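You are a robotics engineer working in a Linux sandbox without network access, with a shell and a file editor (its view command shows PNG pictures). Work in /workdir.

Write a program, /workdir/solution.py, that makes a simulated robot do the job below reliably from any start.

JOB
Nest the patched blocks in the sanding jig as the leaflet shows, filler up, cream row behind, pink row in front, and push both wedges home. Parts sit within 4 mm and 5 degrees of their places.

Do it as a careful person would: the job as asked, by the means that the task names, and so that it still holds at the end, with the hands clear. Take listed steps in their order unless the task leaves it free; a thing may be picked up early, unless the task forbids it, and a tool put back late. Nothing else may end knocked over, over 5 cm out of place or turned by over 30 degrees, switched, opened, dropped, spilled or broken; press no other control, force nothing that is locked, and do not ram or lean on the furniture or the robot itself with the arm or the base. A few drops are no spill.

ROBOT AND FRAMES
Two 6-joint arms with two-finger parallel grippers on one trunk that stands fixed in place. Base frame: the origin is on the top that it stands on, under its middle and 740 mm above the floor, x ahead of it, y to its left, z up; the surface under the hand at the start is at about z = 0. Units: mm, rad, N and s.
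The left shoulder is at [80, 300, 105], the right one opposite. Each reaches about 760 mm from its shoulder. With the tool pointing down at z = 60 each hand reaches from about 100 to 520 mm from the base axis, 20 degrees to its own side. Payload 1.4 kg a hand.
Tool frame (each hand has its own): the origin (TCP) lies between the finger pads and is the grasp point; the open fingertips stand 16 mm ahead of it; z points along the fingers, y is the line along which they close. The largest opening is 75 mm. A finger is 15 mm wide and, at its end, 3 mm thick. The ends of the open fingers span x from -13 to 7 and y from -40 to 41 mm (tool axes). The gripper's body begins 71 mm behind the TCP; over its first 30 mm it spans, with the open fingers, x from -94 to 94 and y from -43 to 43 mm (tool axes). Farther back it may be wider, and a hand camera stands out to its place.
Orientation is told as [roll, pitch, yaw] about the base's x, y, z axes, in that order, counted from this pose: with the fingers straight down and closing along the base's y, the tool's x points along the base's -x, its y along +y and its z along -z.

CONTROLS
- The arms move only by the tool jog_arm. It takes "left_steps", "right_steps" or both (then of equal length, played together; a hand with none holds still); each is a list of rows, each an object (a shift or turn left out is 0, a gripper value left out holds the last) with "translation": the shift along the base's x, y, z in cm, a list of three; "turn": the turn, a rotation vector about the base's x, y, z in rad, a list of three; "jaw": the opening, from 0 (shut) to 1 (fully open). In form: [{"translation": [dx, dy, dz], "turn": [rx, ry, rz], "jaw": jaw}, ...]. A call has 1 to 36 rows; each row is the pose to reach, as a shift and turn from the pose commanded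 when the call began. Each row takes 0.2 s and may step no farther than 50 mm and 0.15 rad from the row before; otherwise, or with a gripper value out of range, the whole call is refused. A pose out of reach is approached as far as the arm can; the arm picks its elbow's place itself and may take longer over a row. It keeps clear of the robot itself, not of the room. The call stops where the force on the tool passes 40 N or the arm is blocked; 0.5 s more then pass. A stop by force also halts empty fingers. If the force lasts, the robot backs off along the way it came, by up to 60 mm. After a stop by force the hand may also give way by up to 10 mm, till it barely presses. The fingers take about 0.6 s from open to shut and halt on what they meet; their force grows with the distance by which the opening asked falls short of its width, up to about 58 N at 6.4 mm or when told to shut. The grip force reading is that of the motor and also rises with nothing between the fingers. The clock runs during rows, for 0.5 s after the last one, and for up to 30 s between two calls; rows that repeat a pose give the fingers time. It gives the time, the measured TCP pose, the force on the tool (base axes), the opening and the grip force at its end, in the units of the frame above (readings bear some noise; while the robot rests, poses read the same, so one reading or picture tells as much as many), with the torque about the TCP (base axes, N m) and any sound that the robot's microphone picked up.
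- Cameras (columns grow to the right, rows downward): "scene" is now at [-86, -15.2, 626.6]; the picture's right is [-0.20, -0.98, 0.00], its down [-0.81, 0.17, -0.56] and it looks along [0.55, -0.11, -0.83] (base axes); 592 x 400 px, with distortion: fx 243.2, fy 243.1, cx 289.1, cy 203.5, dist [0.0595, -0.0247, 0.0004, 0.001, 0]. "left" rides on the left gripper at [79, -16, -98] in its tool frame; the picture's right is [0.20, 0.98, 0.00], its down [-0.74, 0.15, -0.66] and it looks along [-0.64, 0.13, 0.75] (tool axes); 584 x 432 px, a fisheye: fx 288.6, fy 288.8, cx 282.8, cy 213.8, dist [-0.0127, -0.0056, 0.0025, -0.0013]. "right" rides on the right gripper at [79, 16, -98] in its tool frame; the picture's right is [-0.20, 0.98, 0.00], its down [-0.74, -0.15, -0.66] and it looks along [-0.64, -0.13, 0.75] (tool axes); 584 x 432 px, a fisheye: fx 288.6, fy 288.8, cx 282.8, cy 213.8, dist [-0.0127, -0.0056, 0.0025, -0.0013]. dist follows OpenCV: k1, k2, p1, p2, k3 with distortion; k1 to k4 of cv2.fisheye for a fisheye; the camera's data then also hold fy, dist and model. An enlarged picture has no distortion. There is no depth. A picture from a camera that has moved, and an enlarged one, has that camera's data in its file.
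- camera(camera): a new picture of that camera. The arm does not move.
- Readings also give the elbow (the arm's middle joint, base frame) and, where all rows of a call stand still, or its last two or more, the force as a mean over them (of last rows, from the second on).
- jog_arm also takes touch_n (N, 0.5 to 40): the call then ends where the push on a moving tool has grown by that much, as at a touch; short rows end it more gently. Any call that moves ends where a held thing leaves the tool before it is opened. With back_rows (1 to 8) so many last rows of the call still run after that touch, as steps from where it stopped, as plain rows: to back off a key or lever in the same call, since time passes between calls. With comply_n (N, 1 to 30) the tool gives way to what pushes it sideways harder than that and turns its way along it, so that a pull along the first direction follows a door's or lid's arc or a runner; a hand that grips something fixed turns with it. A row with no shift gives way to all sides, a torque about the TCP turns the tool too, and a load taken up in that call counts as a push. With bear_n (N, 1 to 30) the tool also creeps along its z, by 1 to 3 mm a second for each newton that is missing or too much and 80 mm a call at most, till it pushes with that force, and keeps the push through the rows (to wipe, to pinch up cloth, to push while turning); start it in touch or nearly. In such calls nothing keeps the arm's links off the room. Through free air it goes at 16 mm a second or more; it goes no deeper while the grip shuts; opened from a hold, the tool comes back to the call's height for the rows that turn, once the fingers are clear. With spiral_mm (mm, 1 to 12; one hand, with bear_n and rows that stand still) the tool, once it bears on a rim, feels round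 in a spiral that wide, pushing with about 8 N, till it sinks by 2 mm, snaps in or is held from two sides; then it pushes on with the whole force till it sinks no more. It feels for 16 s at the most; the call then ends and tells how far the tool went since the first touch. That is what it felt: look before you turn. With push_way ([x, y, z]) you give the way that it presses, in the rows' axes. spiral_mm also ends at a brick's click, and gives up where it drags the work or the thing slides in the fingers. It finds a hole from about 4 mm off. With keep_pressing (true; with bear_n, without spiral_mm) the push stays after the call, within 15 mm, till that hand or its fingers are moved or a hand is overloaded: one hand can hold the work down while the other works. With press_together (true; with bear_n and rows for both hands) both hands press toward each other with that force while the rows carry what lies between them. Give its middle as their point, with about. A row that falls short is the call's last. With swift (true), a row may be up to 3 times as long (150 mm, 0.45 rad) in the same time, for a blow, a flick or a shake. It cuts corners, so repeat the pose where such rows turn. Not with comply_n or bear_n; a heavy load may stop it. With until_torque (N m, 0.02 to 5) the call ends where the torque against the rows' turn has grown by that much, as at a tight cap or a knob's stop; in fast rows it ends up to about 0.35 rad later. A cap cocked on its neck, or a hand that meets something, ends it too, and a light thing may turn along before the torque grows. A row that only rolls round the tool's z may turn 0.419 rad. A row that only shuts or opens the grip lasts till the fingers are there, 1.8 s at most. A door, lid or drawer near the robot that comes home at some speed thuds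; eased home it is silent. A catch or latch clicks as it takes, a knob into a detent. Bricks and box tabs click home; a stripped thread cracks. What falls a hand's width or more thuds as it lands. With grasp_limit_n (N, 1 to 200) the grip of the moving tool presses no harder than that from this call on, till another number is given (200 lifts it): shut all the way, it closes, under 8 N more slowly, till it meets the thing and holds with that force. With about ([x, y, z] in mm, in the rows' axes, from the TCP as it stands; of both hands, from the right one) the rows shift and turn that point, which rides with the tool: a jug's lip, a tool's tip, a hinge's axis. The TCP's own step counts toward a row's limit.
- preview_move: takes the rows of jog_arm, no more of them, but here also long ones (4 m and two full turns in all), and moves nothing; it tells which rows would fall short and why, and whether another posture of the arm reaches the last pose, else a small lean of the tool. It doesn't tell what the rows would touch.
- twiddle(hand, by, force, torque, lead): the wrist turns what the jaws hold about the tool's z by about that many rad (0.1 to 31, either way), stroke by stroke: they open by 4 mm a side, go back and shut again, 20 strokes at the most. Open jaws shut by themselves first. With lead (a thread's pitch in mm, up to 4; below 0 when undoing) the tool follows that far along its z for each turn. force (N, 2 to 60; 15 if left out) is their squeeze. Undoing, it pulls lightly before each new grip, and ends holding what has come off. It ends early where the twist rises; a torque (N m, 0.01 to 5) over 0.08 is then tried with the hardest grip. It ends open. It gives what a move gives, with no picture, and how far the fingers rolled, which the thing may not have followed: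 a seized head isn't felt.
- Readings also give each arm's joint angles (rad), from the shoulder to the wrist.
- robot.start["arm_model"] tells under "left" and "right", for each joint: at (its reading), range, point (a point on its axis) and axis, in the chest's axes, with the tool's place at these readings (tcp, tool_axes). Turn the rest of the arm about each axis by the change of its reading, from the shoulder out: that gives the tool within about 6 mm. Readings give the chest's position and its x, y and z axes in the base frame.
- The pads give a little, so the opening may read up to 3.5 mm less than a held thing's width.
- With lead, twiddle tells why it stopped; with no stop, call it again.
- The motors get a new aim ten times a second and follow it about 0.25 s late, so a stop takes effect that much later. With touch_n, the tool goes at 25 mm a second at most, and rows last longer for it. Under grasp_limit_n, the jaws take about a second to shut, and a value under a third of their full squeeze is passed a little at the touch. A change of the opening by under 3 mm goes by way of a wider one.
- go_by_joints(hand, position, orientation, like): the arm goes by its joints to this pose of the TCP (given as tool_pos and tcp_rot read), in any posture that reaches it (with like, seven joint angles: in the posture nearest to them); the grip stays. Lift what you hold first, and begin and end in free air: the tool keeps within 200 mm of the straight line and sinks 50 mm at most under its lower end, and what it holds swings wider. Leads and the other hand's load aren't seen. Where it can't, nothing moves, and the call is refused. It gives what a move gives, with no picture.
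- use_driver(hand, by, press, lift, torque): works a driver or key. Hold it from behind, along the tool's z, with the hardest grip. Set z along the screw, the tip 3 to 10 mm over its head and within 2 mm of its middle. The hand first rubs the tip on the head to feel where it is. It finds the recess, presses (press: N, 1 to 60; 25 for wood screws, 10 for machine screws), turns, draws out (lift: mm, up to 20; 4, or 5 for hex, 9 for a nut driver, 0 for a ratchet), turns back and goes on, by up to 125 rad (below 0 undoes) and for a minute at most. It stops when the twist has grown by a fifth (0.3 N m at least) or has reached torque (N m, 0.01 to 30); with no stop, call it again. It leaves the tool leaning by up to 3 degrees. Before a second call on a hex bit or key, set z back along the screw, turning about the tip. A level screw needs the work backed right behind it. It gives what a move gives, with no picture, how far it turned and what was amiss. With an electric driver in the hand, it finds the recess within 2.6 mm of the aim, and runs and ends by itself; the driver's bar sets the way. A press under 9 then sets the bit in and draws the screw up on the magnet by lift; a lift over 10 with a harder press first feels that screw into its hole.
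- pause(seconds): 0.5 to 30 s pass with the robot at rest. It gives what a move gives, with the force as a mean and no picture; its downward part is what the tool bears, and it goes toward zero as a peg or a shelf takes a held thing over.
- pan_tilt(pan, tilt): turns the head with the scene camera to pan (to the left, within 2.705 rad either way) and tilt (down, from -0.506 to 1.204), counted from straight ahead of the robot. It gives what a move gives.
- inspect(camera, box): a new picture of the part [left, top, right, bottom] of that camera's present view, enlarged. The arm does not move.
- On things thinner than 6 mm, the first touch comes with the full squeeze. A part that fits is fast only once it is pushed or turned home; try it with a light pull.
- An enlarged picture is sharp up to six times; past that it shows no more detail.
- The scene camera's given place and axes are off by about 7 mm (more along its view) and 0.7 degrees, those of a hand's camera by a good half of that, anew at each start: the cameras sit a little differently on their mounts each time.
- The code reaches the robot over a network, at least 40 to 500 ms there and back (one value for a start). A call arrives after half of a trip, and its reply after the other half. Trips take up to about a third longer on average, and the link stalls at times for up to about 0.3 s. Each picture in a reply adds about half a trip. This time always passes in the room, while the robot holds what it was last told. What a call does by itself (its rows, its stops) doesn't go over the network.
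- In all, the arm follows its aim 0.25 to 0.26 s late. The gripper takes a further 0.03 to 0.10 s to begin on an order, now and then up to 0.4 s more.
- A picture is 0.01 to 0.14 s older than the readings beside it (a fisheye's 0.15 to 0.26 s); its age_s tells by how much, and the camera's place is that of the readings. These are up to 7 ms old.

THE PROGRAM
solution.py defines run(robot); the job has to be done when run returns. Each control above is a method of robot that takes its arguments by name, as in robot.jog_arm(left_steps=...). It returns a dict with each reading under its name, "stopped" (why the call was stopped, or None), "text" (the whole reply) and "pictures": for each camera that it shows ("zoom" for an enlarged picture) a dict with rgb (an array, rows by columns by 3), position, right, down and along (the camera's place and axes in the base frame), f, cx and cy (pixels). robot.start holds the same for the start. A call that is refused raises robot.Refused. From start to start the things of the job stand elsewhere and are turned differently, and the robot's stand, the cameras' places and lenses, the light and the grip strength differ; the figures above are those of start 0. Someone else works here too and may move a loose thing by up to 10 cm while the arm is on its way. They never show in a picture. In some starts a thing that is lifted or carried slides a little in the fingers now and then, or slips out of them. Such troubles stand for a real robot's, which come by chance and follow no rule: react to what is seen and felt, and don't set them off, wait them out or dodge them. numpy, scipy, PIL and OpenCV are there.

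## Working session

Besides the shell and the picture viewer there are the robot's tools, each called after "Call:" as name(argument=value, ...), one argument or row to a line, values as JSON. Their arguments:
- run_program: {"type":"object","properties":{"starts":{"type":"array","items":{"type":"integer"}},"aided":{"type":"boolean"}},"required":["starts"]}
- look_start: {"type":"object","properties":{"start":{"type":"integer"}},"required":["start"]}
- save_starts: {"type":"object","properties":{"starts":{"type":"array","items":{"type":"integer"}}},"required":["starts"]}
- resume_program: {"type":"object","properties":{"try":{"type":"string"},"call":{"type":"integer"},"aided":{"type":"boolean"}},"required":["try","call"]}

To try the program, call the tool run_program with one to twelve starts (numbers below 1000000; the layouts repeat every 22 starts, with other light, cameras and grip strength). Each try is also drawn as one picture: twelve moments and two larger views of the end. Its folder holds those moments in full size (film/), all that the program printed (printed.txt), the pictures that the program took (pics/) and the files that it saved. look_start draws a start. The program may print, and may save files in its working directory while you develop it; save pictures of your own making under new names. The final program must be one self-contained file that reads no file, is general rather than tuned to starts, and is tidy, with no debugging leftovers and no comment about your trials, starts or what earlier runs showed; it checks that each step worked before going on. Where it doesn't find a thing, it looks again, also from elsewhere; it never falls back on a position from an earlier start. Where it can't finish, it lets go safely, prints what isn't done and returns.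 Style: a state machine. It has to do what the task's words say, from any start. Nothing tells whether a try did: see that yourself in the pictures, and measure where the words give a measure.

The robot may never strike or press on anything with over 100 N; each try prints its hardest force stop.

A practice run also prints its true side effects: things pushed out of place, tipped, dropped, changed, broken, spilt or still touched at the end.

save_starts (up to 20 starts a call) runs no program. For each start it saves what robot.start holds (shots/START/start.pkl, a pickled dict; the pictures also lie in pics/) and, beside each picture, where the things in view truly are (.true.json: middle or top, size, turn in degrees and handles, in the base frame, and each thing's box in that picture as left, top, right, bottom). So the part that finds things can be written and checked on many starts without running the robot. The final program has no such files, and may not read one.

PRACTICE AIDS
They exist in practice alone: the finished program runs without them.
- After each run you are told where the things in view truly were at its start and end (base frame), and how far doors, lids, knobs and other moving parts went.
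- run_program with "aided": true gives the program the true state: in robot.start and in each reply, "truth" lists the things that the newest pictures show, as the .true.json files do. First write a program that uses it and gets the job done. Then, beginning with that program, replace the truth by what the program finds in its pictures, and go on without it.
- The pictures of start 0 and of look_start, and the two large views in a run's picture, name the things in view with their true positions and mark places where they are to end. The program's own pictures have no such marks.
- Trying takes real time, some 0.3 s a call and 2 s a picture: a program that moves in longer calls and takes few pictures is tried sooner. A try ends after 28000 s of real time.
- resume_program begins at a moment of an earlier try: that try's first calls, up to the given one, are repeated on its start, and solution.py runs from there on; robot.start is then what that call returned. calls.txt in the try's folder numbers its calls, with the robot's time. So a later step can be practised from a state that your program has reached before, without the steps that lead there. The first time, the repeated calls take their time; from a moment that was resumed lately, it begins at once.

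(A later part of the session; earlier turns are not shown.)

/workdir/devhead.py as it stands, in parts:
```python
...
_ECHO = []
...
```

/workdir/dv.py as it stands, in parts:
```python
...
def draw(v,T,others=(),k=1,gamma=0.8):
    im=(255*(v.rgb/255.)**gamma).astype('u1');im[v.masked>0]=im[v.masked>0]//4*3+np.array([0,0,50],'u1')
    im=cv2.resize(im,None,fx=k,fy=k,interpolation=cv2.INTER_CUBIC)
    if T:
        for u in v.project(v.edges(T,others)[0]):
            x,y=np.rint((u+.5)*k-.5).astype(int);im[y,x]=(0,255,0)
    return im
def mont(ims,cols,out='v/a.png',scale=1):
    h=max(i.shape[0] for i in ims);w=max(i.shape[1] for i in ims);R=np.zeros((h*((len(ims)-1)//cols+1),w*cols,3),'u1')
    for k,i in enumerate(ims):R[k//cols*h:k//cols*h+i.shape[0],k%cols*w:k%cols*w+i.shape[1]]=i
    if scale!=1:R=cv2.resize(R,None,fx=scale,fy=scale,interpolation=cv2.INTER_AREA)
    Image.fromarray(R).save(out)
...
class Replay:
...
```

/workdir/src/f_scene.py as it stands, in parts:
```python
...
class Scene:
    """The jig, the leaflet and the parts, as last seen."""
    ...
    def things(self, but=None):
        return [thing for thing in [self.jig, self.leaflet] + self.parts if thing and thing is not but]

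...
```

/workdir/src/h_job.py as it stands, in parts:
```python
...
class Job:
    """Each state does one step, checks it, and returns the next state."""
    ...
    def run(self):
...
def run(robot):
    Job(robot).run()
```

Call:
run_program(
  starts=[5,15,16,1,3,4,6,8,9,11,12,13],
)

```text
start 5: the program ran to its end; ended at 726 s after 377 calls; force stops 0; side effects: none; picture: runs/016_start5/film.png
truly, at the start (base frame, mm): patched cream block middle [194.0, 69.0, 16.0], turned -87.0 degrees; patched cream block middle [128.0, -423.0, 16.0], turned 106.0 degrees; patched cream block middle [317.0, 252.0, 16.0], turned 85.0 degrees; patched cream block middle [331.0, -382.0, 16.0], turned -83.0 degrees; patched cream block middle [405.0, 130.0, 16.0], turned 91.0 degrees; patched cream block middle [495.0, -548.0, 16.0], turned -73.0 degrees; patched pink block middle [232.0, -446.0, 16.0], turned -99.0 degrees; patched pink block middle [210.0, 210.0, 16.0], turned 57.0 degrees; patched pink block middle [260.0, -562.0, 16.0], turned -75.0 degrees; patched pink block middle [290.0, 90.0, 16.0], turned 118.0 degrees; patched pink block middle [445.0, -438.0, 16.0], turned 74.0 degrees; patched pink block middle [473.0, 263.0, 16.0], turned -109.0 degrees; clamp bar middle [238.0, -163.0, 10.0], turned 76.0 degrees; clamp bar middle [115.0, -73.0, 10.0], turned 92.0 degrees; red wedge middle [536.0, 100.0, 12.0], turned -130.0 degrees; red wedge middle [612.0, -363.0, 12.0], turned -164.0 degrees
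truly, at the end (base frame, mm): patched cream block middle [460.0, -64.0, 34.0], turned -90.0 degrees; patched cream block middle [461.0, -118.0, 34.0], turned 91.0 degrees; patched cream block middle [461.0, -169.0, 34.0], turned -89.0 degrees; patched cream block middle [460.0, -267.0, 34.0], turned -90.0 degrees; patched cream block middle [462.0, -16.0, 34.0], turned 90.0 degrees; patched cream block middle [462.0, -218.0, 34.0], turned 90.0 degrees; patched pink block middle [339.0, -457.0, 16.0], turned -120.0 degrees; patched pink block middle [210.0, 210.0, 16.0], turned 57.0 degrees; patched pink block middle [263.0, -563.0, 16.0], turned -70.0 degrees; patched pink block middle [290.0, 90.0, 16.0], turned 118.0 degrees; patched pink block middle [445.0, -438.0, 16.0], turned 74.0 degrees; patched pink block middle [473.0, 263.0, 16.0], turned -109.0 degrees; clamp bar middle [432.0, -141.0, 28.0], turned 90.0 degrees; clamp bar middle [161.0, -628.0, 10.0], turned -30.0 degrees; red wedge middle [536.0, 100.0, 12.0], turned -130.0 degrees; red wedge middle [612.0, -363.0, 12.0], turned -164.0 degrees
seat: the middle bar doesn't go in
seat: the middle bar doesn't go in
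approach: the cream block is not where it was
grasp: the right arm was stopped: stopped in row 8 (right hand): the held thing left the tool; the commanded pose is now the measured one
survey: the right arm has no free way
survey: the right arm has no free way
survey: the right arm has no free way
survey: the right arm has no free way
survey: the right arm has no free way
survey: the right arm has no free way
survey: the right arm has no free way
survey: the right arm has no free way
survey: the right arm has no free way
survey: the right arm has no free way
survey: the right arm has no free way
survey: the right arm has no free way
not done: cream block 5 from the left, cream block 4 from the left, pink block 6 from the left, pink block 5 from the left, pink block 1 from the left, pink block 2 from the left, pink block 3 from the left, pink block 4 from the left, front bar, left wedge, right wedge
calls 378 real 1313 cpu 142

start 15: the program ran to its end; ended at 661 s after 258 calls; force stops 0; side effects: none; picture: runs/016_start15/film.png
truly, at the start (base frame, mm): patched cream block middle [474.0, 445.0, 16.0], turned 36.0 degrees; patched cream block middle [89.0, 70.0, 16.0], turned 57.0 degrees; patched cream block middle [229.0, -51.0, 16.0], turned -124.0 degrees; patched cream block middle [666.0, 289.0, 16.0], turned 54.0 degrees; patched cream block middle [260.0, -223.0, 16.0], turned -156.0 degrees; patched pink block middle [138.0, 3.0, 16.0], turned -151.0 degrees; patched pink block middle [613.0, 496.0, 16.0], turned 73.0 degrees; patched pink block middle [70.0, -86.0, 16.0], turned -112.0 degrees; patched pink block middle [648.0, 373.0, 16.0], turned 50.0 degrees; patched pink block middle [343.0, -131.0, 16.0], turned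 -152.0 degrees; patched pink block middle [790.0, 376.0, 16.0], turned -133.0 degrees; clamp bar middle [247.0, 310.0, 10.0], turned 33.0 degrees; clamp bar middle [306.0, 222.0, 10.0], turned -131.0 degrees; red wedge middle [771.0, 228.0, 12.0], turned -111.0 degrees; red wedge middle [396.0, -238.0, 12.0], turned 72.0 degrees; leaflet middle [671.0, -108.0, 133.0], turned -131.0 degrees
truly, at the end (base frame, mm): patched cream block middle [474.0, 445.0, 16.0], turned 36.0 degrees; patched cream block middle [89.0, 70.0, 16.0], turned 57.0 degrees; patched cream block middle [745.0, 404.0, 16.0], turned -135.0 degrees; patched cream block middle [229.0, -51.0, 16.0], turned -124.0 degrees; patched cream block middle [451.0, 591.0, 16.0], turned 15.0 degrees; patched cream block middle [260.0, -223.0, 16.0], turned -156.0 degrees; patched pink block middle [138.0, 3.0, 16.0], turned -151.0 degrees; patched pink block middle [515.0, 501.0, 16.0], turned 70.0 degrees; patched pink block middle [70.0, -86.0, 16.0], turned -112.0 degrees; patched pink block middle [353.0, 490.0, 16.0], turned 45.0 degrees; patched pink block middle [343.0, -131.0, 16.0], turned -152.0 degrees; patched pink block middle [790.0, 376.0, 16.0], turned -133.0 degrees; clamp bar middle [247.0, 310.0, 10.0], turned 33.0 degrees; clamp bar middle [306.0, 222.0, 10.0], turned -131.0 degrees; red wedge middle [771.0, 228.0, 12.0], turned -111.0 degrees; red wedge middle [396.0, -238.0, 12.0], turned 72.0 degrees
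approach: the pink block is not where it was
approach: the pink block is not where it was
approach: the pink block is not where it was
slide: the pink block is not where it was
slide: the pink block is not where it was
slide: the pink block is not where it was
slide: the cream block is not where it was
slide: the cream block is not where it was
slide: the cream block is not where it was
recover: the left arm doesn't reach
not done: middle bar, cream block 1 from the left, cream block 2 from the left, cream block 6 from the left, cream block 5 from the left, cream block 4 from the left, cream block 3 from the left, pink block 6 from the left, pink block 5 from the left, pink block 1 from the left, pink block 2 from the left, pink block 3 from the left, pink block 4 from the left, front bar, left wedge, right wedge
calls 259 real 1041 cpu 155

start 16: the program ran to its end; ended at 1719 s after 830 calls; force stops 0; side effects: none; picture: runs/016_start16/film.png
truly, at the start (base frame, mm): patched cream block middle [526.0, 422.0, 16.0], turned -126.0 degrees; patched cream block middle [48.0, -82.0, 16.0], turned 44.0 degrees; patched cream block middle [742.0, 461.0, 16.0], turned -149.0 degrees; patched cream block middle [232.0, -38.0, 16.0], turned -120.0 degrees; patched cream block middle [685.0, 305.0, 16.0], turned 61.0 degrees; patched cream block middle [325.0, -251.0, 16.0], turned -39.0 degrees; patched pink block middle [132.0, -4.0, 16.0], turned -131.0 degrees; patched pink block middle [633.0, 518.0, 16.0], turned 72.0 degrees; patched pink block middle [182.0, -147.0, 16.0], turned -69.0 degrees; patched pink block middle [599.0, 331.0, 16.0], turned 51.0 degrees; patched pink block middle [335.0, -138.0, 16.0], turned 54.0 degrees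; patched pink block middle [829.0, 353.0, 16.0], turned 148.0 degrees; clamp bar middle [329.0, 259.0, 10.0], turned -136.0 degrees; clamp bar middle [257.0, 336.0, 10.0], turned -139.0 degrees; red wedge middle [727.0, 186.0, 12.0], turned -109.0 degrees; red wedge middle [402.0, -179.0, 12.0], turned -137.0 degrees
truly, at the end (base frame, mm): patched cream block middle [564.0, 123.0, 34.0], turned -135.0 degrees; patched cream block middle [528.0, 87.0, 34.0], turned 45.0 degrees; patched cream block middle [421.0, -19.0, 34.0], turned -135.0 degrees; patched cream block middle [599.0, 158.0, 34.0], turned 45.0 degrees; patched cream block middle [492.0, 52.0, 34.0], turned -135.0 degrees; patched cream block middle [455.0, 14.0, 34.0], turned 45.0 degrees; patched pink block middle [416.0, 56.0, 34.0], turned 45.0 degrees; patched pink block middle [559.0, 197.0, 34.0], turned 45.0 degrees; patched pink block middle [381.0, 21.0, 34.0], turned -135.0 degrees; patched pink block middle [489.0, 128.0, 34.0], turned 45.0 degrees; patched pink block middle [523.0, 163.0, 34.0], turned -136.0 degrees; patched pink block middle [829.0, 353.0, 16.0], turned 148.0 degrees; clamp bar middle [329.0, 259.0, 10.0], turned -136.0 degrees; clamp bar middle [491.0, 90.0, 28.0], turned 45.0 degrees; red wedge middle [568.0, 451.0, 12.0], turned 16.0 degrees; red wedge middle [402.0, -179.0, 12.0], turned -137.0 degrees
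grasp: the fingers don't get down beside the cream block
grasp: the fingers don't get down beside the cream block
grasp: the fingers don't get down beside the pink block
carry: the left arm was stopped: stopped in row 15 (left hand): the held thing left the tool; the commanded pose is now the measured one
grasp: the left arm doesn't reach
grasp: the left arm doesn't reach
grasp: the left arm doesn't reach
choose: no part in sight can be brought to be the pink block 4 from the left
choose: no part in sight can be brought to be the pink block 4 from the left
choose: no part in sight can be brought to be the pink block 4 from the left
choose: no part in sight can be brought to be the pink block 4 from the left
choose: no part in sight can be brought to be the pink block 4 from the left
choose: no part in sight can be brought to be the pink block 4 from the left
choose: no part in sight can be brought to be the pink block 4 from the left
choose: no part in sight can be brought to be the pink block 4 from the left
choose: no part in sight can be brought to be the pink block 4 from the left
choose: no part in sight can be brought to be the pink block 4 from the left
not done: cream block 5 from the left, pink block 4 from the left, front bar, left wedge, right wedge
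calls 831 real 2651 cpu 403

start 1: the program ran to its end; ended at 968 s after 419 calls; force stops 0; side effects: none; picture: runs/016_start1/film.png
truly, at the start (base frame, mm): patched cream block middle [241.0, 232.0, 16.0], turned 2.0 degrees; patched cream block middle [173.0, -364.0, 16.0], turned 99.0 degrees; patched cream block middle [332.0, 355.0, 16.0], turned -103.0 degrees; patched cream block middle [332.0, -304.0, 16.0], turned -75.0 degrees; patched cream block middle [453.0, 240.0, 16.0], turned 114.0 degrees; patched cream block middle [485.0, -449.0, 16.0], turned -95.0 degrees; patched pink block middle [256.0, -369.0, 16.0], turned -109.0 degrees; patched pink block middle [254.0, 393.0, 16.0], turned 90.0 degrees; patched pink block middle [399.0, -435.0, 16.0], turned -40.0 degrees; patched pink block middle [352.0, 224.0, 16.0], turned 136.0 degrees; patched pink block middle [417.0, -331.0, 16.0], turned 84.0 degrees; patched pink block middle [445.0, 394.0, 16.0], turned -60.0 degrees; clamp bar middle [177.0, -48.0, 10.0], turned -86.0 degrees; clamp bar middle [255.0, -49.0, 10.0], turned -88.0 degrees; red wedge middle [593.0, 229.0, 12.0], turned -76.0 degrees; red wedge middle [513.0, -296.0, 12.0], turned -57.0 degrees
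truly, at the end (base frame, mm): patched cream block middle [462.0, 34.0, 34.0], turned -90.0 degrees; patched cream block middle [462.0, -15.0, 34.0], turned 90.0 degrees; patched cream block middle [462.0, 83.0, 34.0], turned 90.0 degrees; patched cream block middle [462.0, -164.0, 34.0], turned -90.0 degrees; patched cream block middle [462.0, -66.0, 34.0], turned -90.0 degrees; patched cream block middle [462.0, -115.0, 34.0], turned 90.0 degrees; patched pink block middle [406.0, -165.0, 34.0], turned -90.0 degrees; patched pink block middle [406.0, 36.0, 34.0], turned -90.0 degrees; patched pink block middle [406.0, -116.0, 34.0], turned 90.0 degrees; patched pink block middle [406.0, -13.0, 34.0], turned 90.0 degrees; patched pink block middle [406.0, -66.0, 34.0], turned -90.0 degrees; patched pink block middle [406.0, 85.0, 34.0], turned 90.0 degrees; clamp bar middle [378.0, -41.0, 28.0], turned -90.0 degrees; clamp bar middle [434.0, -39.0, 28.0], turned -90.0 degrees; red wedge middle [349.0, 57.0, 30.0], turned -90.0 degrees; red wedge middle [349.0, -112.0, 30.0], turned -90.0 degrees
verify: the bar doesn't lie where it was put
done: all parts sit in their places
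calls 420 real 1509 cpu 152

start 3: the program ran to its end; ended at 1072 s after 559 calls; force stops 0; side effects: none; picture: runs/016_start3/film.png
truly, at the start (base frame, mm): patched cream block middle [240.0, 338.0, 16.0], turned -69.0 degrees; patched cream block middle [223.0, -334.0, 16.0], turned 83.0 degrees; patched cream block middle [350.0, 489.0, 16.0], turned 118.0 degrees; patched cream block middle [364.0, -208.0, 16.0], turned -88.0 degrees; patched cream block middle [422.0, 323.0, 16.0], turned -119.0 degrees; patched cream block middle [513.0, -362.0, 16.0], turned -115.0 degrees; patched pink block middle [212.0, -208.0, 16.0], turned -158.0 degrees; patched pink block middle [134.0, 420.0, 16.0], turned 75.0 degrees; patched pink block middle [330.0, -374.0, 16.0], turned -23.0 degrees; patched pink block middle [334.0, 299.0, 16.0], turned 97.0 degrees; patched pink block middle [428.0, -190.0, 16.0], turned 99.0 degrees; patched pink block middle [514.0, 443.0, 16.0], turned 130.0 degrees; clamp bar middle [156.0, 142.0, 10.0], turned 83.0 degrees; clamp bar middle [249.0, 48.0, 10.0], turned -80.0 degrees; red wedge middle [525.0, 332.0, 12.0], turned -132.0 degrees; red wedge middle [534.0, -160.0, 12.0], turned -99.0 degrees
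truly, at the end (base frame, mm): patched cream block middle [462.0, 185.0, 34.0], turned 90.0 degrees; patched cream block middle [462.0, -15.0, 34.0], turned 90.0 degrees; patched cream block middle [462.0, 84.0, 34.0], turned 90.0 degrees; patched cream block middle [462.0, -64.0, 34.0], turned -90.0 degrees; patched cream block middle [462.0, 136.0, 34.0], turned -90.0 degrees; patched cream block middle [462.0, 34.0, 34.0], turned -90.0 degrees; patched pink block middle [406.0, 36.0, 34.0], turned -90.0 degrees; patched pink block middle [406.0, 136.0, 34.0], turned -90.0 degrees; patched pink block middle [406.0, -16.0, 34.0], turned 90.0 degrees; patched pink block middle [406.0, 87.0, 34.0], turned 90.0 degrees; patched pink block middle [406.0, -65.0, 34.0], turned -90.0 degrees; patched pink block middle [406.0, 185.0, 34.0], turned 90.0 degrees; clamp bar middle [378.0, 61.0, 28.0], turned 90.0 degrees; clamp bar middle [434.0, 61.0, 28.0], turned -90.0 degrees; red wedge middle [349.0, -13.0, 30.0], turned -90.0 degrees; red wedge middle [349.0, 158.0, 30.0], turned -90.0 degrees
adjust: the left hand's camera doesn't show the part in the fingers
grasp: the left hand's camera doesn't show the part in the fingers
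set_down: the left hand's camera doesn't show the part in the fingers
seat: the pink block 4 from the left doesn't go in
grasp: the right arm was stopped: stopped in row 8 (right hand): the held thing left the tool; the commanded pose is now the measured one
push: the bar is not where it was
done: all parts sit in their places
calls 560 real 1794 cpu 180

start 4: the program ran to its end; ended at 836 s after 397 calls; force stops 0; side effects: none; picture: runs/016_start4/film.png
truly, at the start (base frame, mm): patched cream block middle [155.0, 7.0, 16.0], turned 5.0 degrees; patched cream block middle [164.0, -633.0, 16.0], turned 97.0 degrees; patched cream block middle [335.0, 185.0, 16.0], turned -118.0 degrees; patched cream block middle [345.0, -496.0, 16.0], turned -53.0 degrees; patched cream block middle [431.0, 25.0, 16.0], turned 95.0 degrees; patched cream block middle [439.0, -674.0, 16.0], turned -85.0 degrees; patched pink block middle [186.0, -504.0, 16.0], turned -138.0 degrees; patched pink block middle [245.0, 86.0, 16.0], turned 74.0 degrees; patched pink block middle [300.0, -590.0, 16.0], turned -19.0 degrees; patched pink block middle [345.0, 4.0, 16.0], turned -145.0 degrees; patched pink block middle [449.0, -496.0, 16.0], turned 76.0 degrees; patched pink block middle [496.0, 128.0, 16.0], turned -104.0 degrees; clamp bar middle [163.0, -217.0, 10.0], turned -83.0 degrees; clamp bar middle [277.0, -237.0, 10.0], turned -92.0 degrees; red wedge middle [519.0, 17.0, 12.0], turned 135.0 degrees; red wedge middle [544.0, -530.0, 12.0], turned 113.0 degrees
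truly, at the end (base frame, mm): patched cream block middle [462.0, -316.0, 34.0], turned 90.0 degrees; patched cream block middle [462.0, -365.0, 34.0], turned -90.0 degrees; patched cream block middle [462.0, -165.0, 34.0], turned -90.0 degrees; patched cream block middle [462.0, -267.0, 34.0], turned -90.0 degrees; patched cream block middle [462.0, -218.0, 34.0], turned 90.0 degrees; patched cream block middle [462.0, -116.0, 34.0], turned 90.0 degrees; patched pink block middle [406.0, -365.0, 34.0], turned -90.0 degrees; patched pink block middle [406.0, -214.0, 34.0], turned 90.0 degrees; patched pink block middle [406.0, -115.0, 34.0], turned 90.0 degrees; patched pink block middle [406.0, -317.0, 34.0], turned 90.0 degrees; patched pink block middle [406.0, -265.0, 34.0], turned -90.0 degrees; patched pink block middle [406.0, -165.0, 34.0], turned -90.0 degrees; clamp bar middle [378.0, -239.0, 28.0], turned 90.0 degrees; clamp bar middle [434.0, -240.0, 28.0], turned 90.0 degrees; red wedge middle [349.0, -315.0, 30.0], turned -90.0 degrees; red wedge middle [349.0, -143.0, 30.0], turned -90.0 degrees
done: all parts sit in their places
calls 398 real 1426 cpu 132

start 6: the program ran to its end; ended at 703 s after 322 calls; force stops 0; side effects: none; picture: runs/016_start6/film.png
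truly, at the start (base frame, mm): patched cream block middle [173.0, 227.0, 16.0], turned -76.0 degrees; patched cream block middle [169.0, -379.0, 16.0], turned 71.0 degrees; patched cream block middle [350.0, 349.0, 16.0], turned -123.0 degrees; patched cream block middle [344.0, -285.0, 16.0], turned -101.0 degrees; patched cream block middle [413.0, 243.0, 16.0], turned 86.0 degrees; patched cream block middle [484.0, -443.0, 16.0], turned -103.0 degrees; patched pink block middle [251.0, -367.0, 16.0], turned -106.0 degrees; patched pink block middle [256.0, 388.0, 16.0], turned 65.0 degrees; patched pink block middle [368.0, -445.0, 16.0], turned 38.0 degrees; patched pink block middle [244.0, 230.0, 16.0], turned 103.0 degrees; patched pink block middle [460.0, -276.0, 16.0], turned 73.0 degrees; patched pink block middle [441.0, 398.0, 16.0], turned -81.0 degrees; clamp bar middle [181.0, -60.0, 10.0], turned -99.0 degrees; clamp bar middle [266.0, -72.0, 10.0], turned -95.0 degrees; red wedge middle [572.0, 238.0, 12.0], turned -103.0 degrees; red wedge middle [594.0, -378.0, 12.0], turned 156.0 degrees
truly, at the end (base frame, mm): patched cream block middle [461.0, 36.0, 34.0], turned -90.0 degrees; patched cream block middle [461.0, -164.0, 34.0], turned -90.0 degrees; patched cream block middle [462.0, -17.0, 34.0], turned 90.0 degrees; patched cream block middle [461.0, -65.0, 34.0], turned -90.0 degrees; patched cream block middle [462.0, 84.0, 34.0], turned 90.0 degrees; patched cream block middle [462.0, -116.0, 34.0], turned 90.0 degrees; patched pink block middle [403.0, -66.0, 34.0], turned -90.0 degrees; patched pink block middle [404.0, 36.0, 34.0], turned -90.0 degrees; patched pink block middle [403.0, -165.0, 34.0], turned -90.0 degrees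; patched pink block middle [405.0, -13.0, 34.0], turned 89.0 degrees; patched pink block middle [405.0, -116.0, 34.0], turned 90.0 degrees; patched pink block middle [405.0, 84.0, 34.0], turned 90.0 degrees; clamp bar middle [181.0, -60.0, 10.0], turned -99.0 degrees; clamp bar middle [433.0, -39.0, 28.0], turned -90.0 degrees; red wedge middle [572.0, 238.0, 12.0], turned -103.0 degrees; red wedge middle [594.0, -378.0, 12.0], turned 156.0 degrees
choose: no part in sight can be brought to be the front bar
choose: no part in sight can be brought to be the front bar
choose: no part in sight can be brought to be the front bar
choose: no part in sight can be brought to be the front bar
choose: no part in sight can be brought to be the front bar
choose: no part in sight can be brought to be the front bar
choose: no part in sight can be brought to be the front bar
choose: no part in sight can be brought to be the front bar
choose: no part in sight can be brought to be the front bar
choose: no part in sight can be brought to be the front bar
not done: pink block 6 from the left, pink block 4 from the left, front bar, left wedge, right wedge
calls 323 real 1273 cpu 170

start 8: the program ran to its end; ended at 713 s after 357 calls; force stops 0; side effects: none; picture: runs/016_start8/film.png
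truly, at the start (base frame, mm): patched cream block middle [194.0, 394.0, 16.0], turned -113.0 degrees; patched cream block middle [237.0, -217.0, 16.0], turned 94.0 degrees; patched cream block middle [325.0, 560.0, 16.0], turned -109.0 degrees; patched cream block middle [342.0, -82.0, 16.0], turned -68.0 degrees; patched cream block middle [421.0, 403.0, 16.0], turned 103.0 degrees; patched cream block middle [496.0, -252.0, 16.0], turned -78.0 degrees; patched pink block middle [160.0, -91.0, 16.0], turned 154.0 degrees; patched pink block middle [172.0, 533.0, 16.0], turned 49.0 degrees; patched pink block middle [319.0, -217.0, 16.0], turned -62.0 degrees; patched pink block middle [324.0, 407.0, 16.0], turned 81.0 degrees; patched pink block middle [465.0, -136.0, 16.0], turned 88.0 degrees; patched pink block middle [461.0, 590.0, 16.0], turned -3.0 degrees; clamp bar middle [204.0, 157.0, 10.0], turned 87.0 degrees; clamp bar middle [267.0, 142.0, 10.0], turned -94.0 degrees; red wedge middle [509.0, 458.0, 12.0], turned -65.0 degrees; red wedge middle [548.0, -72.0, 12.0], turned -104.0 degrees
truly, at the end (base frame, mm): patched cream block middle [461.0, 236.0, 34.0], turned -90.0 degrees; patched cream block middle [462.0, 83.0, 34.0], turned 90.0 degrees; patched cream block middle [462.0, 285.0, 34.0], turned 90.0 degrees; patched cream block middle [462.0, 135.0, 34.0], turned -90.0 degrees; patched cream block middle [462.0, 184.0, 34.0], turned 90.0 degrees; patched cream block middle [461.0, 35.0, 34.0], turned -90.0 degrees; patched pink block middle [405.0, 284.0, 34.0], turned 90.0 degrees; patched pink block middle [403.0, 235.0, 34.0], turned -90.0 degrees; patched pink block middle [403.0, 36.0, 34.0], turned -89.0 degrees; patched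 pink block middle [404.0, 187.0, 34.0], turned 90.0 degrees; patched pink block middle [405.0, 85.0, 34.0], turned 90.0 degrees; patched pink block middle [404.0, 135.0, 34.0], turned -89.0 degrees; clamp bar middle [433.0, 161.0, 28.0], turned -90.0 degrees; clamp bar middle [259.0, 44.0, 10.0], turned -95.0 degrees; red wedge middle [509.0, 458.0, 12.0], turned -65.0 degrees; red wedge middle [548.0, -72.0, 12.0], turned -104.0 degrees
choose: no part in sight can be brought to be the front bar
choose: no part in sight can be brought to be the front bar
choose: no part in sight can be brought to be the front bar
choose: no part in sight can be brought to be the front bar
choose: no part in sight can be brought to be the front bar
choose: no part in sight can be brought to be the front bar
choose: no part in sight can be brought to be the front bar
choose: no part in sight can be brought to be the front bar
choose: no part in sight can be brought to be the front bar
choose: no part in sight can be brought to be the front bar
not done: front bar, left wedge, right wedge
calls 358 real 1351 cpu 237

start 9: the program ran to its end; ended at 591 s after 338 calls; force stops 0; side effects: none; picture: runs/016_start9/film.png
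truly, at the start (base frame, mm): patched cream block middle [156.0, 255.0, 16.0], turned -86.0 degrees; patched cream block middle [231.0, -324.0, 16.0], turned 67.0 degrees; patched cream block middle [253.0, 325.0, 16.0], turned -104.0 degrees; patched cream block middle [347.0, -209.0, 16.0], turned -65.0 degrees; patched cream block middle [429.0, 307.0, 16.0], turned 81.0 degrees; patched cream block middle [521.0, -259.0, 16.0], turned -79.0 degrees; patched pink block middle [227.0, -197.0, 16.0], turned -107.0 degrees; patched pink block middle [151.0, 434.0, 16.0], turned 99.0 degrees; patched pink block middle [306.0, -358.0, 16.0], turned -78.0 degrees; patched pink block middle [348.0, 307.0, 16.0], turned 123.0 degrees; patched pink block middle [456.0, -206.0, 16.0], turned 85.0 degrees; patched pink block middle [500.0, 469.0, 16.0], turned -77.0 degrees; clamp bar middle [234.0, 42.0, 10.0], turned -85.0 degrees; clamp bar middle [152.0, -143.0, 10.0], turned -88.0 degrees; red wedge middle [515.0, 293.0, 12.0], turned -74.0 degrees; red wedge middle [529.0, -114.0, 12.0], turned -95.0 degrees
truly, at the end (base frame, mm): patched cream block middle [156.0, 255.0, 16.0], turned -86.0 degrees; patched cream block middle [231.0, -324.0, 16.0], turned 67.0 degrees; patched cream block middle [253.0, 325.0, 16.0], turned -104.0 degrees; patched cream block middle [347.0, -209.0, 16.0], turned -65.0 degrees; patched cream block middle [429.0, 307.0, 16.0], turned 81.0 degrees; patched cream block middle [521.0, -259.0, 16.0], turned -79.0 degrees; patched pink block middle [227.0, -197.0, 16.0], turned -107.0 degrees; patched pink block middle [151.0, 434.0, 16.0], turned 99.0 degrees; patched pink block middle [306.0, -358.0, 16.0], turned -78.0 degrees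; patched pink block middle [348.0, 307.0, 16.0], turned 123.0 degrees; patched pink block middle [456.0, -206.0, 16.0], turned 85.0 degrees; clamp bar middle [450.0, 62.0, 53.0], turned -88.0 degrees; clamp bar middle [433.0, 63.0, 35.0], turned -89.0 degrees; red wedge middle [515.0, 293.0, 12.0], turned -74.0 degrees; red wedge middle [529.0, -114.0, 12.0], turned -95.0 degrees; leaflet middle [701.0, 77.0, 133.0], turned -94.0 degrees
carry: the left arm was stopped: stopped in row 7 (left hand): the held thing left the tool; the commanded pose is now the measured one
grasp: the left arm doesn't reach
seat: the middle bar doesn't go in
seat: the middle bar doesn't go in
seat: the middle bar doesn't go in
recover: there is no spot to set the part down
recover: there is no spot to set the part down
recover: there is no spot to set the part down
recover: there is no spot to set the part down
recover: there is no spot to set the part down
recover: there is no spot to set the part down
recover: there is no spot to set the part down
recover: there is no spot to set the part down
recover: there is no spot to set the part down
not done: middle bar, cream block 1 from the left, cream block 2 from the left, cream block 6 from the left, cream block 5 from the left, cream block 4 from the left, cream block 3 from the left, pink block 6 from the left, pink block 5 from the left, pink block 1 from the left, pink block 2 from the left, pink block 3 from the left, pink block 4 from the left, front bar, left wedge, right wedge
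calls 339 real 1162 cpu 141

start 11: the program ran to its end; ended at 736 s after 514 calls; force stops 0; side effects: none; picture: runs/016_start11/film.png
truly, at the start (base frame, mm): patched cream block middle [217.0, 544.0, 16.0], turned -88.0 degrees; patched cream block middle [230.0, -147.0, 16.0], turned 53.0 degrees; patched cream block middle [314.0, 666.0, 16.0], turned -103.0 degrees; patched cream block middle [339.0, 5.0, 16.0], turned -67.0 degrees; patched cream block middle [435.0, 548.0, 16.0], turned 80.0 degrees; patched cream block middle [456.0, -127.0, 16.0], turned -91.0 degrees; patched pink block middle [134.0, 62.0, 16.0], turned 179.0 degrees; patched pink block middle [222.0, 650.0, 16.0], turned 120.0 degrees; patched pink block middle [355.0, -164.0, 16.0], turned -30.0 degrees; patched pink block middle [315.0, 543.0, 16.0], turned 127.0 degrees; patched pink block middle [416.0, -10.0, 16.0], turned 77.0 degrees; patched pink block middle [442.0, 691.0, 16.0], turned 14.0 degrees; clamp bar middle [132.0, 451.0, 10.0], turned 91.0 degrees; clamp bar middle [231.0, 258.0, 10.0], turned -99.0 degrees; red wedge middle [547.0, 545.0, 12.0], turned -126.0 degrees; red wedge middle [491.0, -18.0, 12.0], turned -92.0 degrees
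truly, at the end (base frame, mm): patched cream block middle [217.0, 544.0, 16.0], turned -88.0 degrees; patched cream block middle [230.0, -147.0, 16.0], turned 53.0 degrees; patched cream block middle [314.0, 666.0, 16.0], turned -103.0 degrees; patched cream block middle [339.0, 5.0, 16.0], turned -67.0 degrees; patched cream block middle [435.0, 548.0, 16.0], turned 80.0 degrees; patched cream block middle [456.0, -127.0, 16.0], turned -91.0 degrees; patched pink block middle [134.0, 62.0, 16.0], turned 179.0 degrees; patched pink block middle [222.0, 650.0, 16.0], turned 120.0 degrees; patched pink block middle [355.0, -164.0, 16.0], turned -30.0 degrees; patched pink block middle [416.0, -10.0, 16.0], turned 77.0 degrees; patched pink block middle [442.0, 691.0, 16.0], turned 14.0 degrees; clamp bar middle [132.0, 451.0, 10.0], turned 91.0 degrees; clamp bar middle [409.0, 262.0, 42.0], turned -84.0 degrees; red wedge middle [547.0, 545.0, 12.0], turned -126.0 degrees; red wedge middle [491.0, -18.0, 12.0], turned -92.0 degrees; leaflet middle [686.0, 144.0, 133.0], turned -78.0 degrees
seat: the middle bar doesn't go in
seat: the middle bar doesn't go in
seat: the middle bar doesn't go in
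seat: the middle bar doesn't go in
seat: the middle bar doesn't go in
seat: the middle bar doesn't go in
seat: the bar has slid too far in the fingers
recover: there is no spot to set the part down
recover: there is no spot to set the part down
recover: there is no spot to set the part down
recover: there is no spot to set the part down
recover: there is no spot to set the part down
recover: there is no spot to set the part down
not done: middle bar, cream block 1 from the left, cream block 2 from the left, cream block 6 from the left, cream block 5 from the left, cream block 4 from the left, cream block 3 from the left, pink block 6 from the left, pink block 5 from the left, pink block 1 from the left, pink block 2 from the left, pink block 3 from the left, pink block 4 from the left, front bar, left wedge, right wedge
calls 515 real 1525 cpu 147

start 12: the program ran to its end; ended at 515 s after 341 calls; force stops 0; side effects: none; picture: runs/016_start12/film.png
truly, at the start (base frame, mm): patched cream block middle [210.0, 316.0, 16.0], turned -65.0 degrees; patched cream block middle [222.0, -354.0, 16.0], turned 55.0 degrees; patched cream block middle [360.0, 502.0, 16.0], turned -91.0 degrees; patched cream block middle [355.0, -224.0, 16.0], turned -73.0 degrees; patched cream block middle [409.0, 313.0, 16.0], turned 94.0 degrees; patched cream block middle [441.0, -375.0, 16.0], turned -89.0 degrees; patched pink block middle [201.0, -234.0, 16.0], turned -102.0 degrees; patched pink block middle [197.0, 466.0, 16.0], turned 96.0 degrees; patched pink block middle [331.0, -359.0, 16.0], turned -66.0 degrees; patched pink block middle [344.0, 310.0, 16.0], turned 88.0 degrees; patched pink block middle [429.0, -205.0, 16.0], turned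 106.0 degrees; patched pink block middle [497.0, 458.0, 16.0], turned -46.0 degrees; clamp bar middle [198.0, 77.0, 10.0], turned -90.0 degrees; clamp bar middle [260.0, 24.0, 10.0], turned -98.0 degrees; red wedge middle [516.0, 334.0, 12.0], turned -90.0 degrees; red wedge middle [507.0, -187.0, 12.0], turned -80.0 degrees
truly, at the end (base frame, mm): patched cream block middle [210.0, 316.0, 16.0], turned -65.0 degrees; patched cream block middle [222.0, -354.0, 16.0], turned 55.0 degrees; patched cream block middle [360.0, 502.0, 16.0], turned -91.0 degrees; patched cream block middle [355.0, -224.0, 16.0], turned -73.0 degrees; patched cream block middle [87.0, 481.0, 16.0], turned 149.0 degrees; patched cream block middle [441.0, -375.0, 16.0], turned -89.0 degrees; patched pink block middle [201.0, -234.0, 16.0], turned -102.0 degrees; patched pink block middle [197.0, 466.0, 16.0], turned 96.0 degrees; patched pink block middle [331.0, -359.0, 16.0], turned -66.0 degrees; patched pink block middle [344.0, 310.0, 16.0], turned 88.0 degrees; patched pink block middle [429.0, -205.0, 16.0], turned 106.0 degrees; patched pink block middle [497.0, 458.0, 16.0], turned -46.0 degrees; clamp bar middle [433.0, 61.0, 28.0], turned -90.0 degrees; clamp bar middle [476.0, 553.0, 10.0], turned -29.0 degrees; red wedge middle [516.0, 334.0, 12.0], turned -90.0 degrees; red wedge middle [507.0, -187.0, 12.0], turned -80.0 degrees
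seat: the middle bar doesn't go in
approach: the hand doesn't get over the bar
approach: the hand doesn't get over the bar
approach: the hand doesn't get over the bar
approach: the hand doesn't get over the bar
approach: the hand doesn't get over the bar
approach: the hand doesn't get over the bar
verify: the bar doesn't lie where it was put
approach: the hand doesn't get over the cream block
seat: the cream block has slid too far in the fingers
set_down: something lies under the cream block
set_down: something lies under the cream block
set_down: something lies under the cream block
set_down: something lies under the cream block
set_down: something lies under the cream block
set_down: something lies under the cream block
set_down: something lies under the cream block
set_down: something lies under the cream block
set_down: something lies under the cream block
set_down: something lies under the cream block
set_down: something lies under the cream block
not done: cream block 1 from the left, cream block 2 from the left, cream block 6 from the left, cream block 5 from the left, cream block 4 from the left, cream block 3 from the left, pink block 6 from the left, pink block 5 from the left, pink block 1 from the left, pink block 2 from the left, pink block 3 from the left, pink block 4 from the left, front bar, left wedge, right wedge
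calls 342 real 955 cpu 88

start 13: the program ran to its end; ended at 867 s after 382 calls; force stops 0; side effects: none; picture: runs/016_start13/film.png
truly, at the start (base frame, mm): patched cream block middle [255.0, 143.0, 16.0], turned -75.0 degrees; patched cream block middle [241.0, -529.0, 16.0], turned 63.0 degrees; patched cream block middle [336.0, 247.0, 16.0], turned -120.0 degrees; patched cream block middle [344.0, -406.0, 16.0], turned -80.0 degrees; patched cream block middle [428.0, 128.0, 16.0], turned 86.0 degrees; patched cream block middle [455.0, -541.0, 16.0], turned -81.0 degrees; patched pink block middle [196.0, -422.0, 16.0], turned -109.0 degrees; patched pink block middle [244.0, 282.0, 16.0], turned 110.0 degrees; patched pink block middle [340.0, -536.0, 16.0], turned 140.0 degrees; patched pink block middle [337.0, 134.0, 16.0], turned 115.0 degrees; patched pink block middle [406.0, -410.0, 16.0], turned 85.0 degrees; patched pink block middle [454.0, 284.0, 16.0], turned -101.0 degrees; clamp bar middle [152.0, -76.0, 10.0], turned 103.0 degrees; clamp bar middle [240.0, -115.0, 10.0], turned -92.0 degrees; red wedge middle [517.0, 127.0, 12.0], turned 142.0 degrees; red wedge middle [517.0, -406.0, 12.0], turned -65.0 degrees
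truly, at the end (base frame, mm): patched cream block middle [462.0, -64.0, 34.0], turned -90.0 degrees; patched cream block middle [462.0, -215.0, 34.0], turned 90.0 degrees; patched cream block middle [462.0, -15.0, 34.0], turned 90.0 degrees; patched cream block middle [462.0, -166.0, 34.0], turned -90.0 degrees; patched cream block middle [462.0, -115.0, 34.0], turned 90.0 degrees; patched cream block middle [462.0, -265.0, 34.0], turned -90.0 degrees; patched pink block middle [406.0, -265.0, 34.0], turned -90.0 degrees; patched pink block middle [406.0, -15.0, 34.0], turned 90.0 degrees; patched pink block middle [406.0, -216.0, 34.0], turned 90.0 degrees; patched pink block middle [406.0, -114.0, 34.0], turned 90.0 degrees; patched pink block middle [406.0, -163.0, 34.0], turned -90.0 degrees; patched pink block middle [406.0, -64.0, 34.0], turned -90.0 degrees; clamp bar middle [434.0, -141.0, 28.0], turned -90.0 degrees; clamp bar middle [378.0, -140.0, 28.0], turned -90.0 degrees; red wedge middle [349.0, -43.0, 30.0], turned -90.0 degrees; red wedge middle [349.0, -212.0, 30.0], turned -90.0 degrees
approach: the cream block is not where it was
done: all parts sit in their places
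calls 383 real 1378 cpu 121
```

```bash
cd /workdir; for s in 11 12; do echo "== $s"; grep -E "SEAT|ends|held|locate|TROUB|PLAN" runs/016_start$s/trace.txt | awk '/PLAN/{n++} n==1' | sed 's/exp .*//' | head -34 | cut -c1-120; done
```

```text
== 11
[29] PLAN middle bar approach left bar [-249.39   -1.64   80.91] [-47.5  -0.  -90. ] 36 [ -0.21 167.42  24.    -1.52   0
[31] locate left 0.98 492.56 [-0.36  1.02  0.06 -0.08 -0.11  0.06] 
[36] held 1.00 1 [-0.08 -0.66  1.65 -0.13 -0.23 -0.11]
[39] held 1.00 1 [ 0.09  0.07 -0.18  0.01  0.38  0.17]
[39] locate left 0.98 436.47 [ 0.25 -1.52 -0.47  0.05 -0.11 -0.22] 
[41] ends 0.96 222.60 [ 0.48 -4.48  0.53  0.09 -0.06 -0.07]
[44] held 1.00 1 [-0.24  0.12 -0.31  0.04 -1.16 -0.54]
[44] locate left 0.98 385.07 [ 0.06 -0.61  0.58 -0.22 -0.06 -0.05] 
[46] ends 0.35 207.50 [-0.78  4.53 -0.68  0.17 -0.05 -0.21]
[46] SEAT 1 0 [-0.29 -4.13  6.22 -0.16 -0.25  0.52]
[49] held 1.00 1 [-0.01  0.01 -0.03  0.   -0.05 -0.03]
[49] locate left 0.97 398.49 [-0.2  -0.76 -0.04  0.01  0.01 -0.21] 
[51] ends 0.31 209.10 [-0.79  4.53 -0.7   0.16 -0.05 -0.19]
[51] SEAT 1 1 [ 0.69 -1.24  6.92 -0.08 -0.26  0.2 ]
[54] held 1.00 1 [ 0.    0.   -0.    0.    0.01  0.  ]
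[54] locate left 0.99 395.11 [-0.25  0.05 -0.04  0.06  0.02 -0.04] 
[56] ends 0.30 205.80 [-0.85  4.48 -0.73  0.1  -0.06 -0.13]
[56] SEAT 1 2 [-0.18 -0.56  6.93 -0.21 -0.36  0.5 ]
[59] held 1.00 1 [-0.01  0.   -0.01  0.   -0.03 -0.02]
[59] locate left 0.98 393.68 [ 0.23  0.07  0.07  0.05 -0.07 -0.06] 
[61] ends 0.28 206.50 [-0.82  4.45 -0.71  0.08 -0.05 -0.1 ]
[61] SEAT 1 3 [-0.26 -1.01  7.04 -0.41 -0.33  0.77]
[63] held 0.98 1 [ 0.    0.   -0.    0.    0.02  0.01]
[63] locate left 0.99 426.51 [ 0.05  0.36 -0.61  0.1   0.   -0.04] 
[65] ends 0.22 225.30 [-0.75  3.66 -0.67  0.09 -0.04 -0.1 ]
[68] held 1.00 1 [-0.    0.01 -0.01  0.   -0.01 -0.  ]
[68] locate left 0.98 402.09 [-0.1   0.78 -0.13  0.02 -0.03  0.03] 
[70] ends 0.29 206.20 [-0.89  4.36 -0.78  0.09 -0.05 -0.11]
[70] SEAT 2 0 [-0.16  2.24  7.17 -0.42 -0.3   0.79]
[73] held 1.00 1 [-0.   -0.    0.01 -0.   -0.01 -0.  ]
[73] locate left 0.98 394.94 [-0.04  0.79  0.06  0.03  0.01  0.1 ] 
[75] ends 0.28 207.20 [-0.89  4.36 -0.77  0.12 -0.04 -0.14]
[75] SEAT 2 1 [-0.2   0.7   7.05 -0.41 -0.26  0.92]
[78] held 1.00 1 [ 0.   -0.    0.01 -0.    0.02  0.01]
== 12
[31] PLAN middle bar approach left bar [-220.05  -35.78   81.75] [-47.5   0.   90. ] 36 [ -0.92 341.07  24.78  -0.78   0
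[35] locate left 0.98 507.19 [ 1.91  0.14 -0.03 -0.36  0.03 -0.01] 
[40] held 0.77 8 [-0.51  0.13 -0.83  0.08 -1.28  0.23]
[42] held 0.88 1 [-0.07 -0.    0.55  0.08 -0.68  0.2 ]
[42] locate left 0.94 491.81 [-0.06  0.31 -0.36 -0.14  0.06 -0.18] 
[44] ends 0.98 178.20 [-0.39  0.02 -0.36  0.51 -0.11 -0.56]
[47] held 0.97 1 [-0.1   0.22 -0.78 -0.04  0.22 -0.33]
[47] locate left 0.92 448.46 [-0.26  0.42 -0.26 -0.07  0.03 -0.08] 
[49] ends 0.99 180.60 [ 0.09  0.01  0.01  0.45  0.04 -0.51]
[49] SEAT 1 0 [-0.81  0.13  7.33  0.83 -0.23 -0.07]
[52] held 0.96 1 [ 0.   -0.09 -0.11 -0.13  0.02 -0.46]
[52] locate left 0.91 451.40 [-0.12  0.25  0.65  0.02 -0.07 -0.07] 
[54] ends 0.98 188.20 [ 0.05 -0.89 -0.04  0.48  0.04 -0.55]
[54] SEAT 1 1 [-1.1   1.12  7.32  0.78 -0.15  0.04]
[57] held 1.00 1 [-0.02 -0.04 -0.07 -0.12 -0.07 -0.48]
[57] locate left 0.92 451.00 [ 0.01  0.34 -0.33 -0.05  0.07 -0.09] 
[59] ends 0.99 184.80 [ 0.05  1.5  -0.01  0.48  0.03 -0.55]
[59] SEAT 1 2 [-1.57  4.28  7.5   0.74 -0.38  0.13]
[62] held 1.00 1 [-0.   -0.07  0.04 -0.12 -0.07 -0.51]
[62] locate left 0.92 446.90 [0.22 0.66 0.02 0.03 0.01 0.03] 
[64] ends 0.97 184.80 [ 0.15 -2.4   0.02  0.43  0.04 -0.5 ]
[64] SEAT 1 3 [-1.05  1.25  7.47  0.79 -0.74  0.08]
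[66] held 0.91 1 [-0.07 -0.13  0.22 -0.13 -0.58 -0.49]
[66] locate left 0.95 500.26 [-0.78  0.01 -0.89 -0.01  0.14 -0.06] 
[68] ends 0.97 184.40 [ 0.07  2.13  0.03  0.52  0.02 -0.57]
[71] held 0.95 1 [ 0.02 -0.06 -0.2  -0.14  0.22 -0.49]
[71] locate left 0.92 443.42 [-0.23 -0.11  0.01 -0.01  0.03 -0.12] 
[73] ends 0.98 183.40 [ 0.16 -0.22  0.06  0.46  0.02 -0.54]
[73] SEAT 2 0 [-1.96  1.09  7.43  0.6  -1.1  -0.11]
[76] held 0.96 1 [ 0.03 -0.13  0.06 -0.17  0.01 -0.55]
[76] locate left 0.92 444.45 [-0.17  0.13  0.22 -0.05 -0.06 -0.06] 
[78] ends 0.98 183.40 [ 0.21 -2.18  0.08  0.43  0.02 -0.51]
[78] SEAT 2 1 [-1.62  1.31  7.49  0.7  -1.13  0.28]
[81] held 0.97 1 [ 0.01 -0.12  0.19 -0.16 -0.21 -0.53]
```

```bash
cd /workdir && awk -F'[][]' '$2>=40 && $2<=60' runs/016_start12/trace.txt | grep -E "send|SEAT" | cut -c1-170; echo; awk -F'[][]' '$2>=36 && $2<=56' runs/016_start11/trace.txt | grep -E "send|SEAT" | cut -c1-170
```

```text
[41] send left 11 None {} None [-0.71  0.06 -0.22  0.02 -0.    0.08] [2.2, -0.9, -0.2] 19.60
[45] send left 3 None {} None [ 0.91 -0.72  0.24 -0.39 -0.19 -0.16] [1.1, -0.8, 0.6] 19.60
[46] send left 11 None {'touch_n': 12.0} stopped in row 11 (left hand): the force on the tool changed [-1.03 -0.29  5.52  0.15 -0.27  0.03] [-1.1, 1.0, -0.2] 19.60
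[49] SEAT 1 0 [-0.81  0.13  7.33  0.83 -0.23 -0.07]
[50] send left 3 None {'touch_n': 12.0} None [-1.49  2.75 -0.98  0.42  0.15  0.22] [-2.7, 0.3, -1.9] 19.60
[51] send left 3 None {'touch_n': 12.0} None [-1.89  3.46  5.27  0.2  -0.03  0.13] [3.1, -2.2, 9.1] 19.60
[54] SEAT 1 1 [-1.1   1.12  7.32  0.78 -0.15  0.04]
[55] send left 4 None {'touch_n': 12.0} None [-1.83  2.58 -1.48  0.5  -0.22  0.17] [2.1, -0.7, -0.1] 19.60
[56] send left 3 None {'touch_n': 12.0} stopped in row 3 (left hand): the force on the tool changed  [-2.43  3.58  7.07  0.41 -0.51  0.22] [-2.3, 2.1, -0.9] 19.60
[59] SEAT 1 2 [-1.57  4.28  7.5   0.74 -0.38  0.13]
[60] send left 3 None {'touch_n': 12.0} None [-2.92  4.26 -0.23  0.53 -0.57 -0.06] [-3.4, 1.6, -1.7] 19.60

[37] send left 36 None {} None [ 0.16  0.56 -1.41 -0.02 -0.08 -0.41] [-3.3, 0.1, -0.9] 19.70
[38] send left 5 None {} None [ 0.05  0.2  -0.04 -0.    0.06 -0.33] [-2.8, -0.7, -1.5] 19.70
[42] send left 3 None {} None [-0.19  0.47  0.84  0.78  0.07 -0.1 ] [1.8, 0.8, 0.3] 19.70
[43] send left 11 None {'touch_n': 12.0} None [ 0.02 -3.89  3.81 -1.1  -0.22 -0.09] [1.8, 0.1, 7.2] 19.70
[46] SEAT 1 0 [-0.29 -4.13  6.22 -0.16 -0.25  0.52]
[47] send left 4 None {'touch_n': 12.0} None [ 1.73 -2.15 -0.04  0.24 -0.27  0.18] [0.0, -0.1, -1.1] 19.70
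[48] send left 3 None {'touch_n': 12.0} stopped in row 3 (left hand): the force on the tool changed  [ 0.94 -2.25  6.   -0.28 -0.31  0.36] [-1.8, 0.0, -0.2] 19.70
[51] SEAT 1 1 [ 0.69 -1.24  6.92 -0.08 -0.26  0.2 ]
[52] send left 3 None {'touch_n': 12.0} None [ 0.84 -2.2  -2.28 -0.05 -0.09  0.49] [2.2, -0.2, -0.8] 19.70
[53] send left 3 None {'touch_n': 12.0} stopped in row 3 (left hand): the force on the tool changed  [ 0.56 -2.9   5.62 -0.23 -0.37  0.38] [-2.2, -0.7, -0.4] 19.70
[56] SEAT 1 2 [-0.18 -0.56  6.93 -0.21 -0.36  0.5 ]
```

```bash
cd /workdir && cat > t_ends.py <<'EOF'
"""t_ends.py run stop calls -> overlays of the held bar in head close-ups"""
from dv import *
import f_scene
devhead._ECHO.clear()
ims=[];want=[int(k) for k in sys.argv[3].split(',')]
R=Replay('runs/'+sys.argv[1],stop=int(sys.argv[2]));job=Job(R)
orig=Scene.look_at_ends;cu=Scene.close_up;last=[]
def close_up(s,*a): v=cu(s,*a);last.append(v);return v
def ends(s,arm):
    orig(s,arm)
    if R.k in want:
        for v in last[-2:]: ims.append(draw(v,[arm.load],s.things()))
Scene.close_up=close_up;Scene.look_at_ends=ends
try: job.run()
except End: pass
mont(ims,2)
EOF
python3 t_ends.py 016_start11 50 41,46 && cp v/a.png v/b.png && python3 t_ends.py 016_start12 60 44,49,59
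```

```text
(no output)
```

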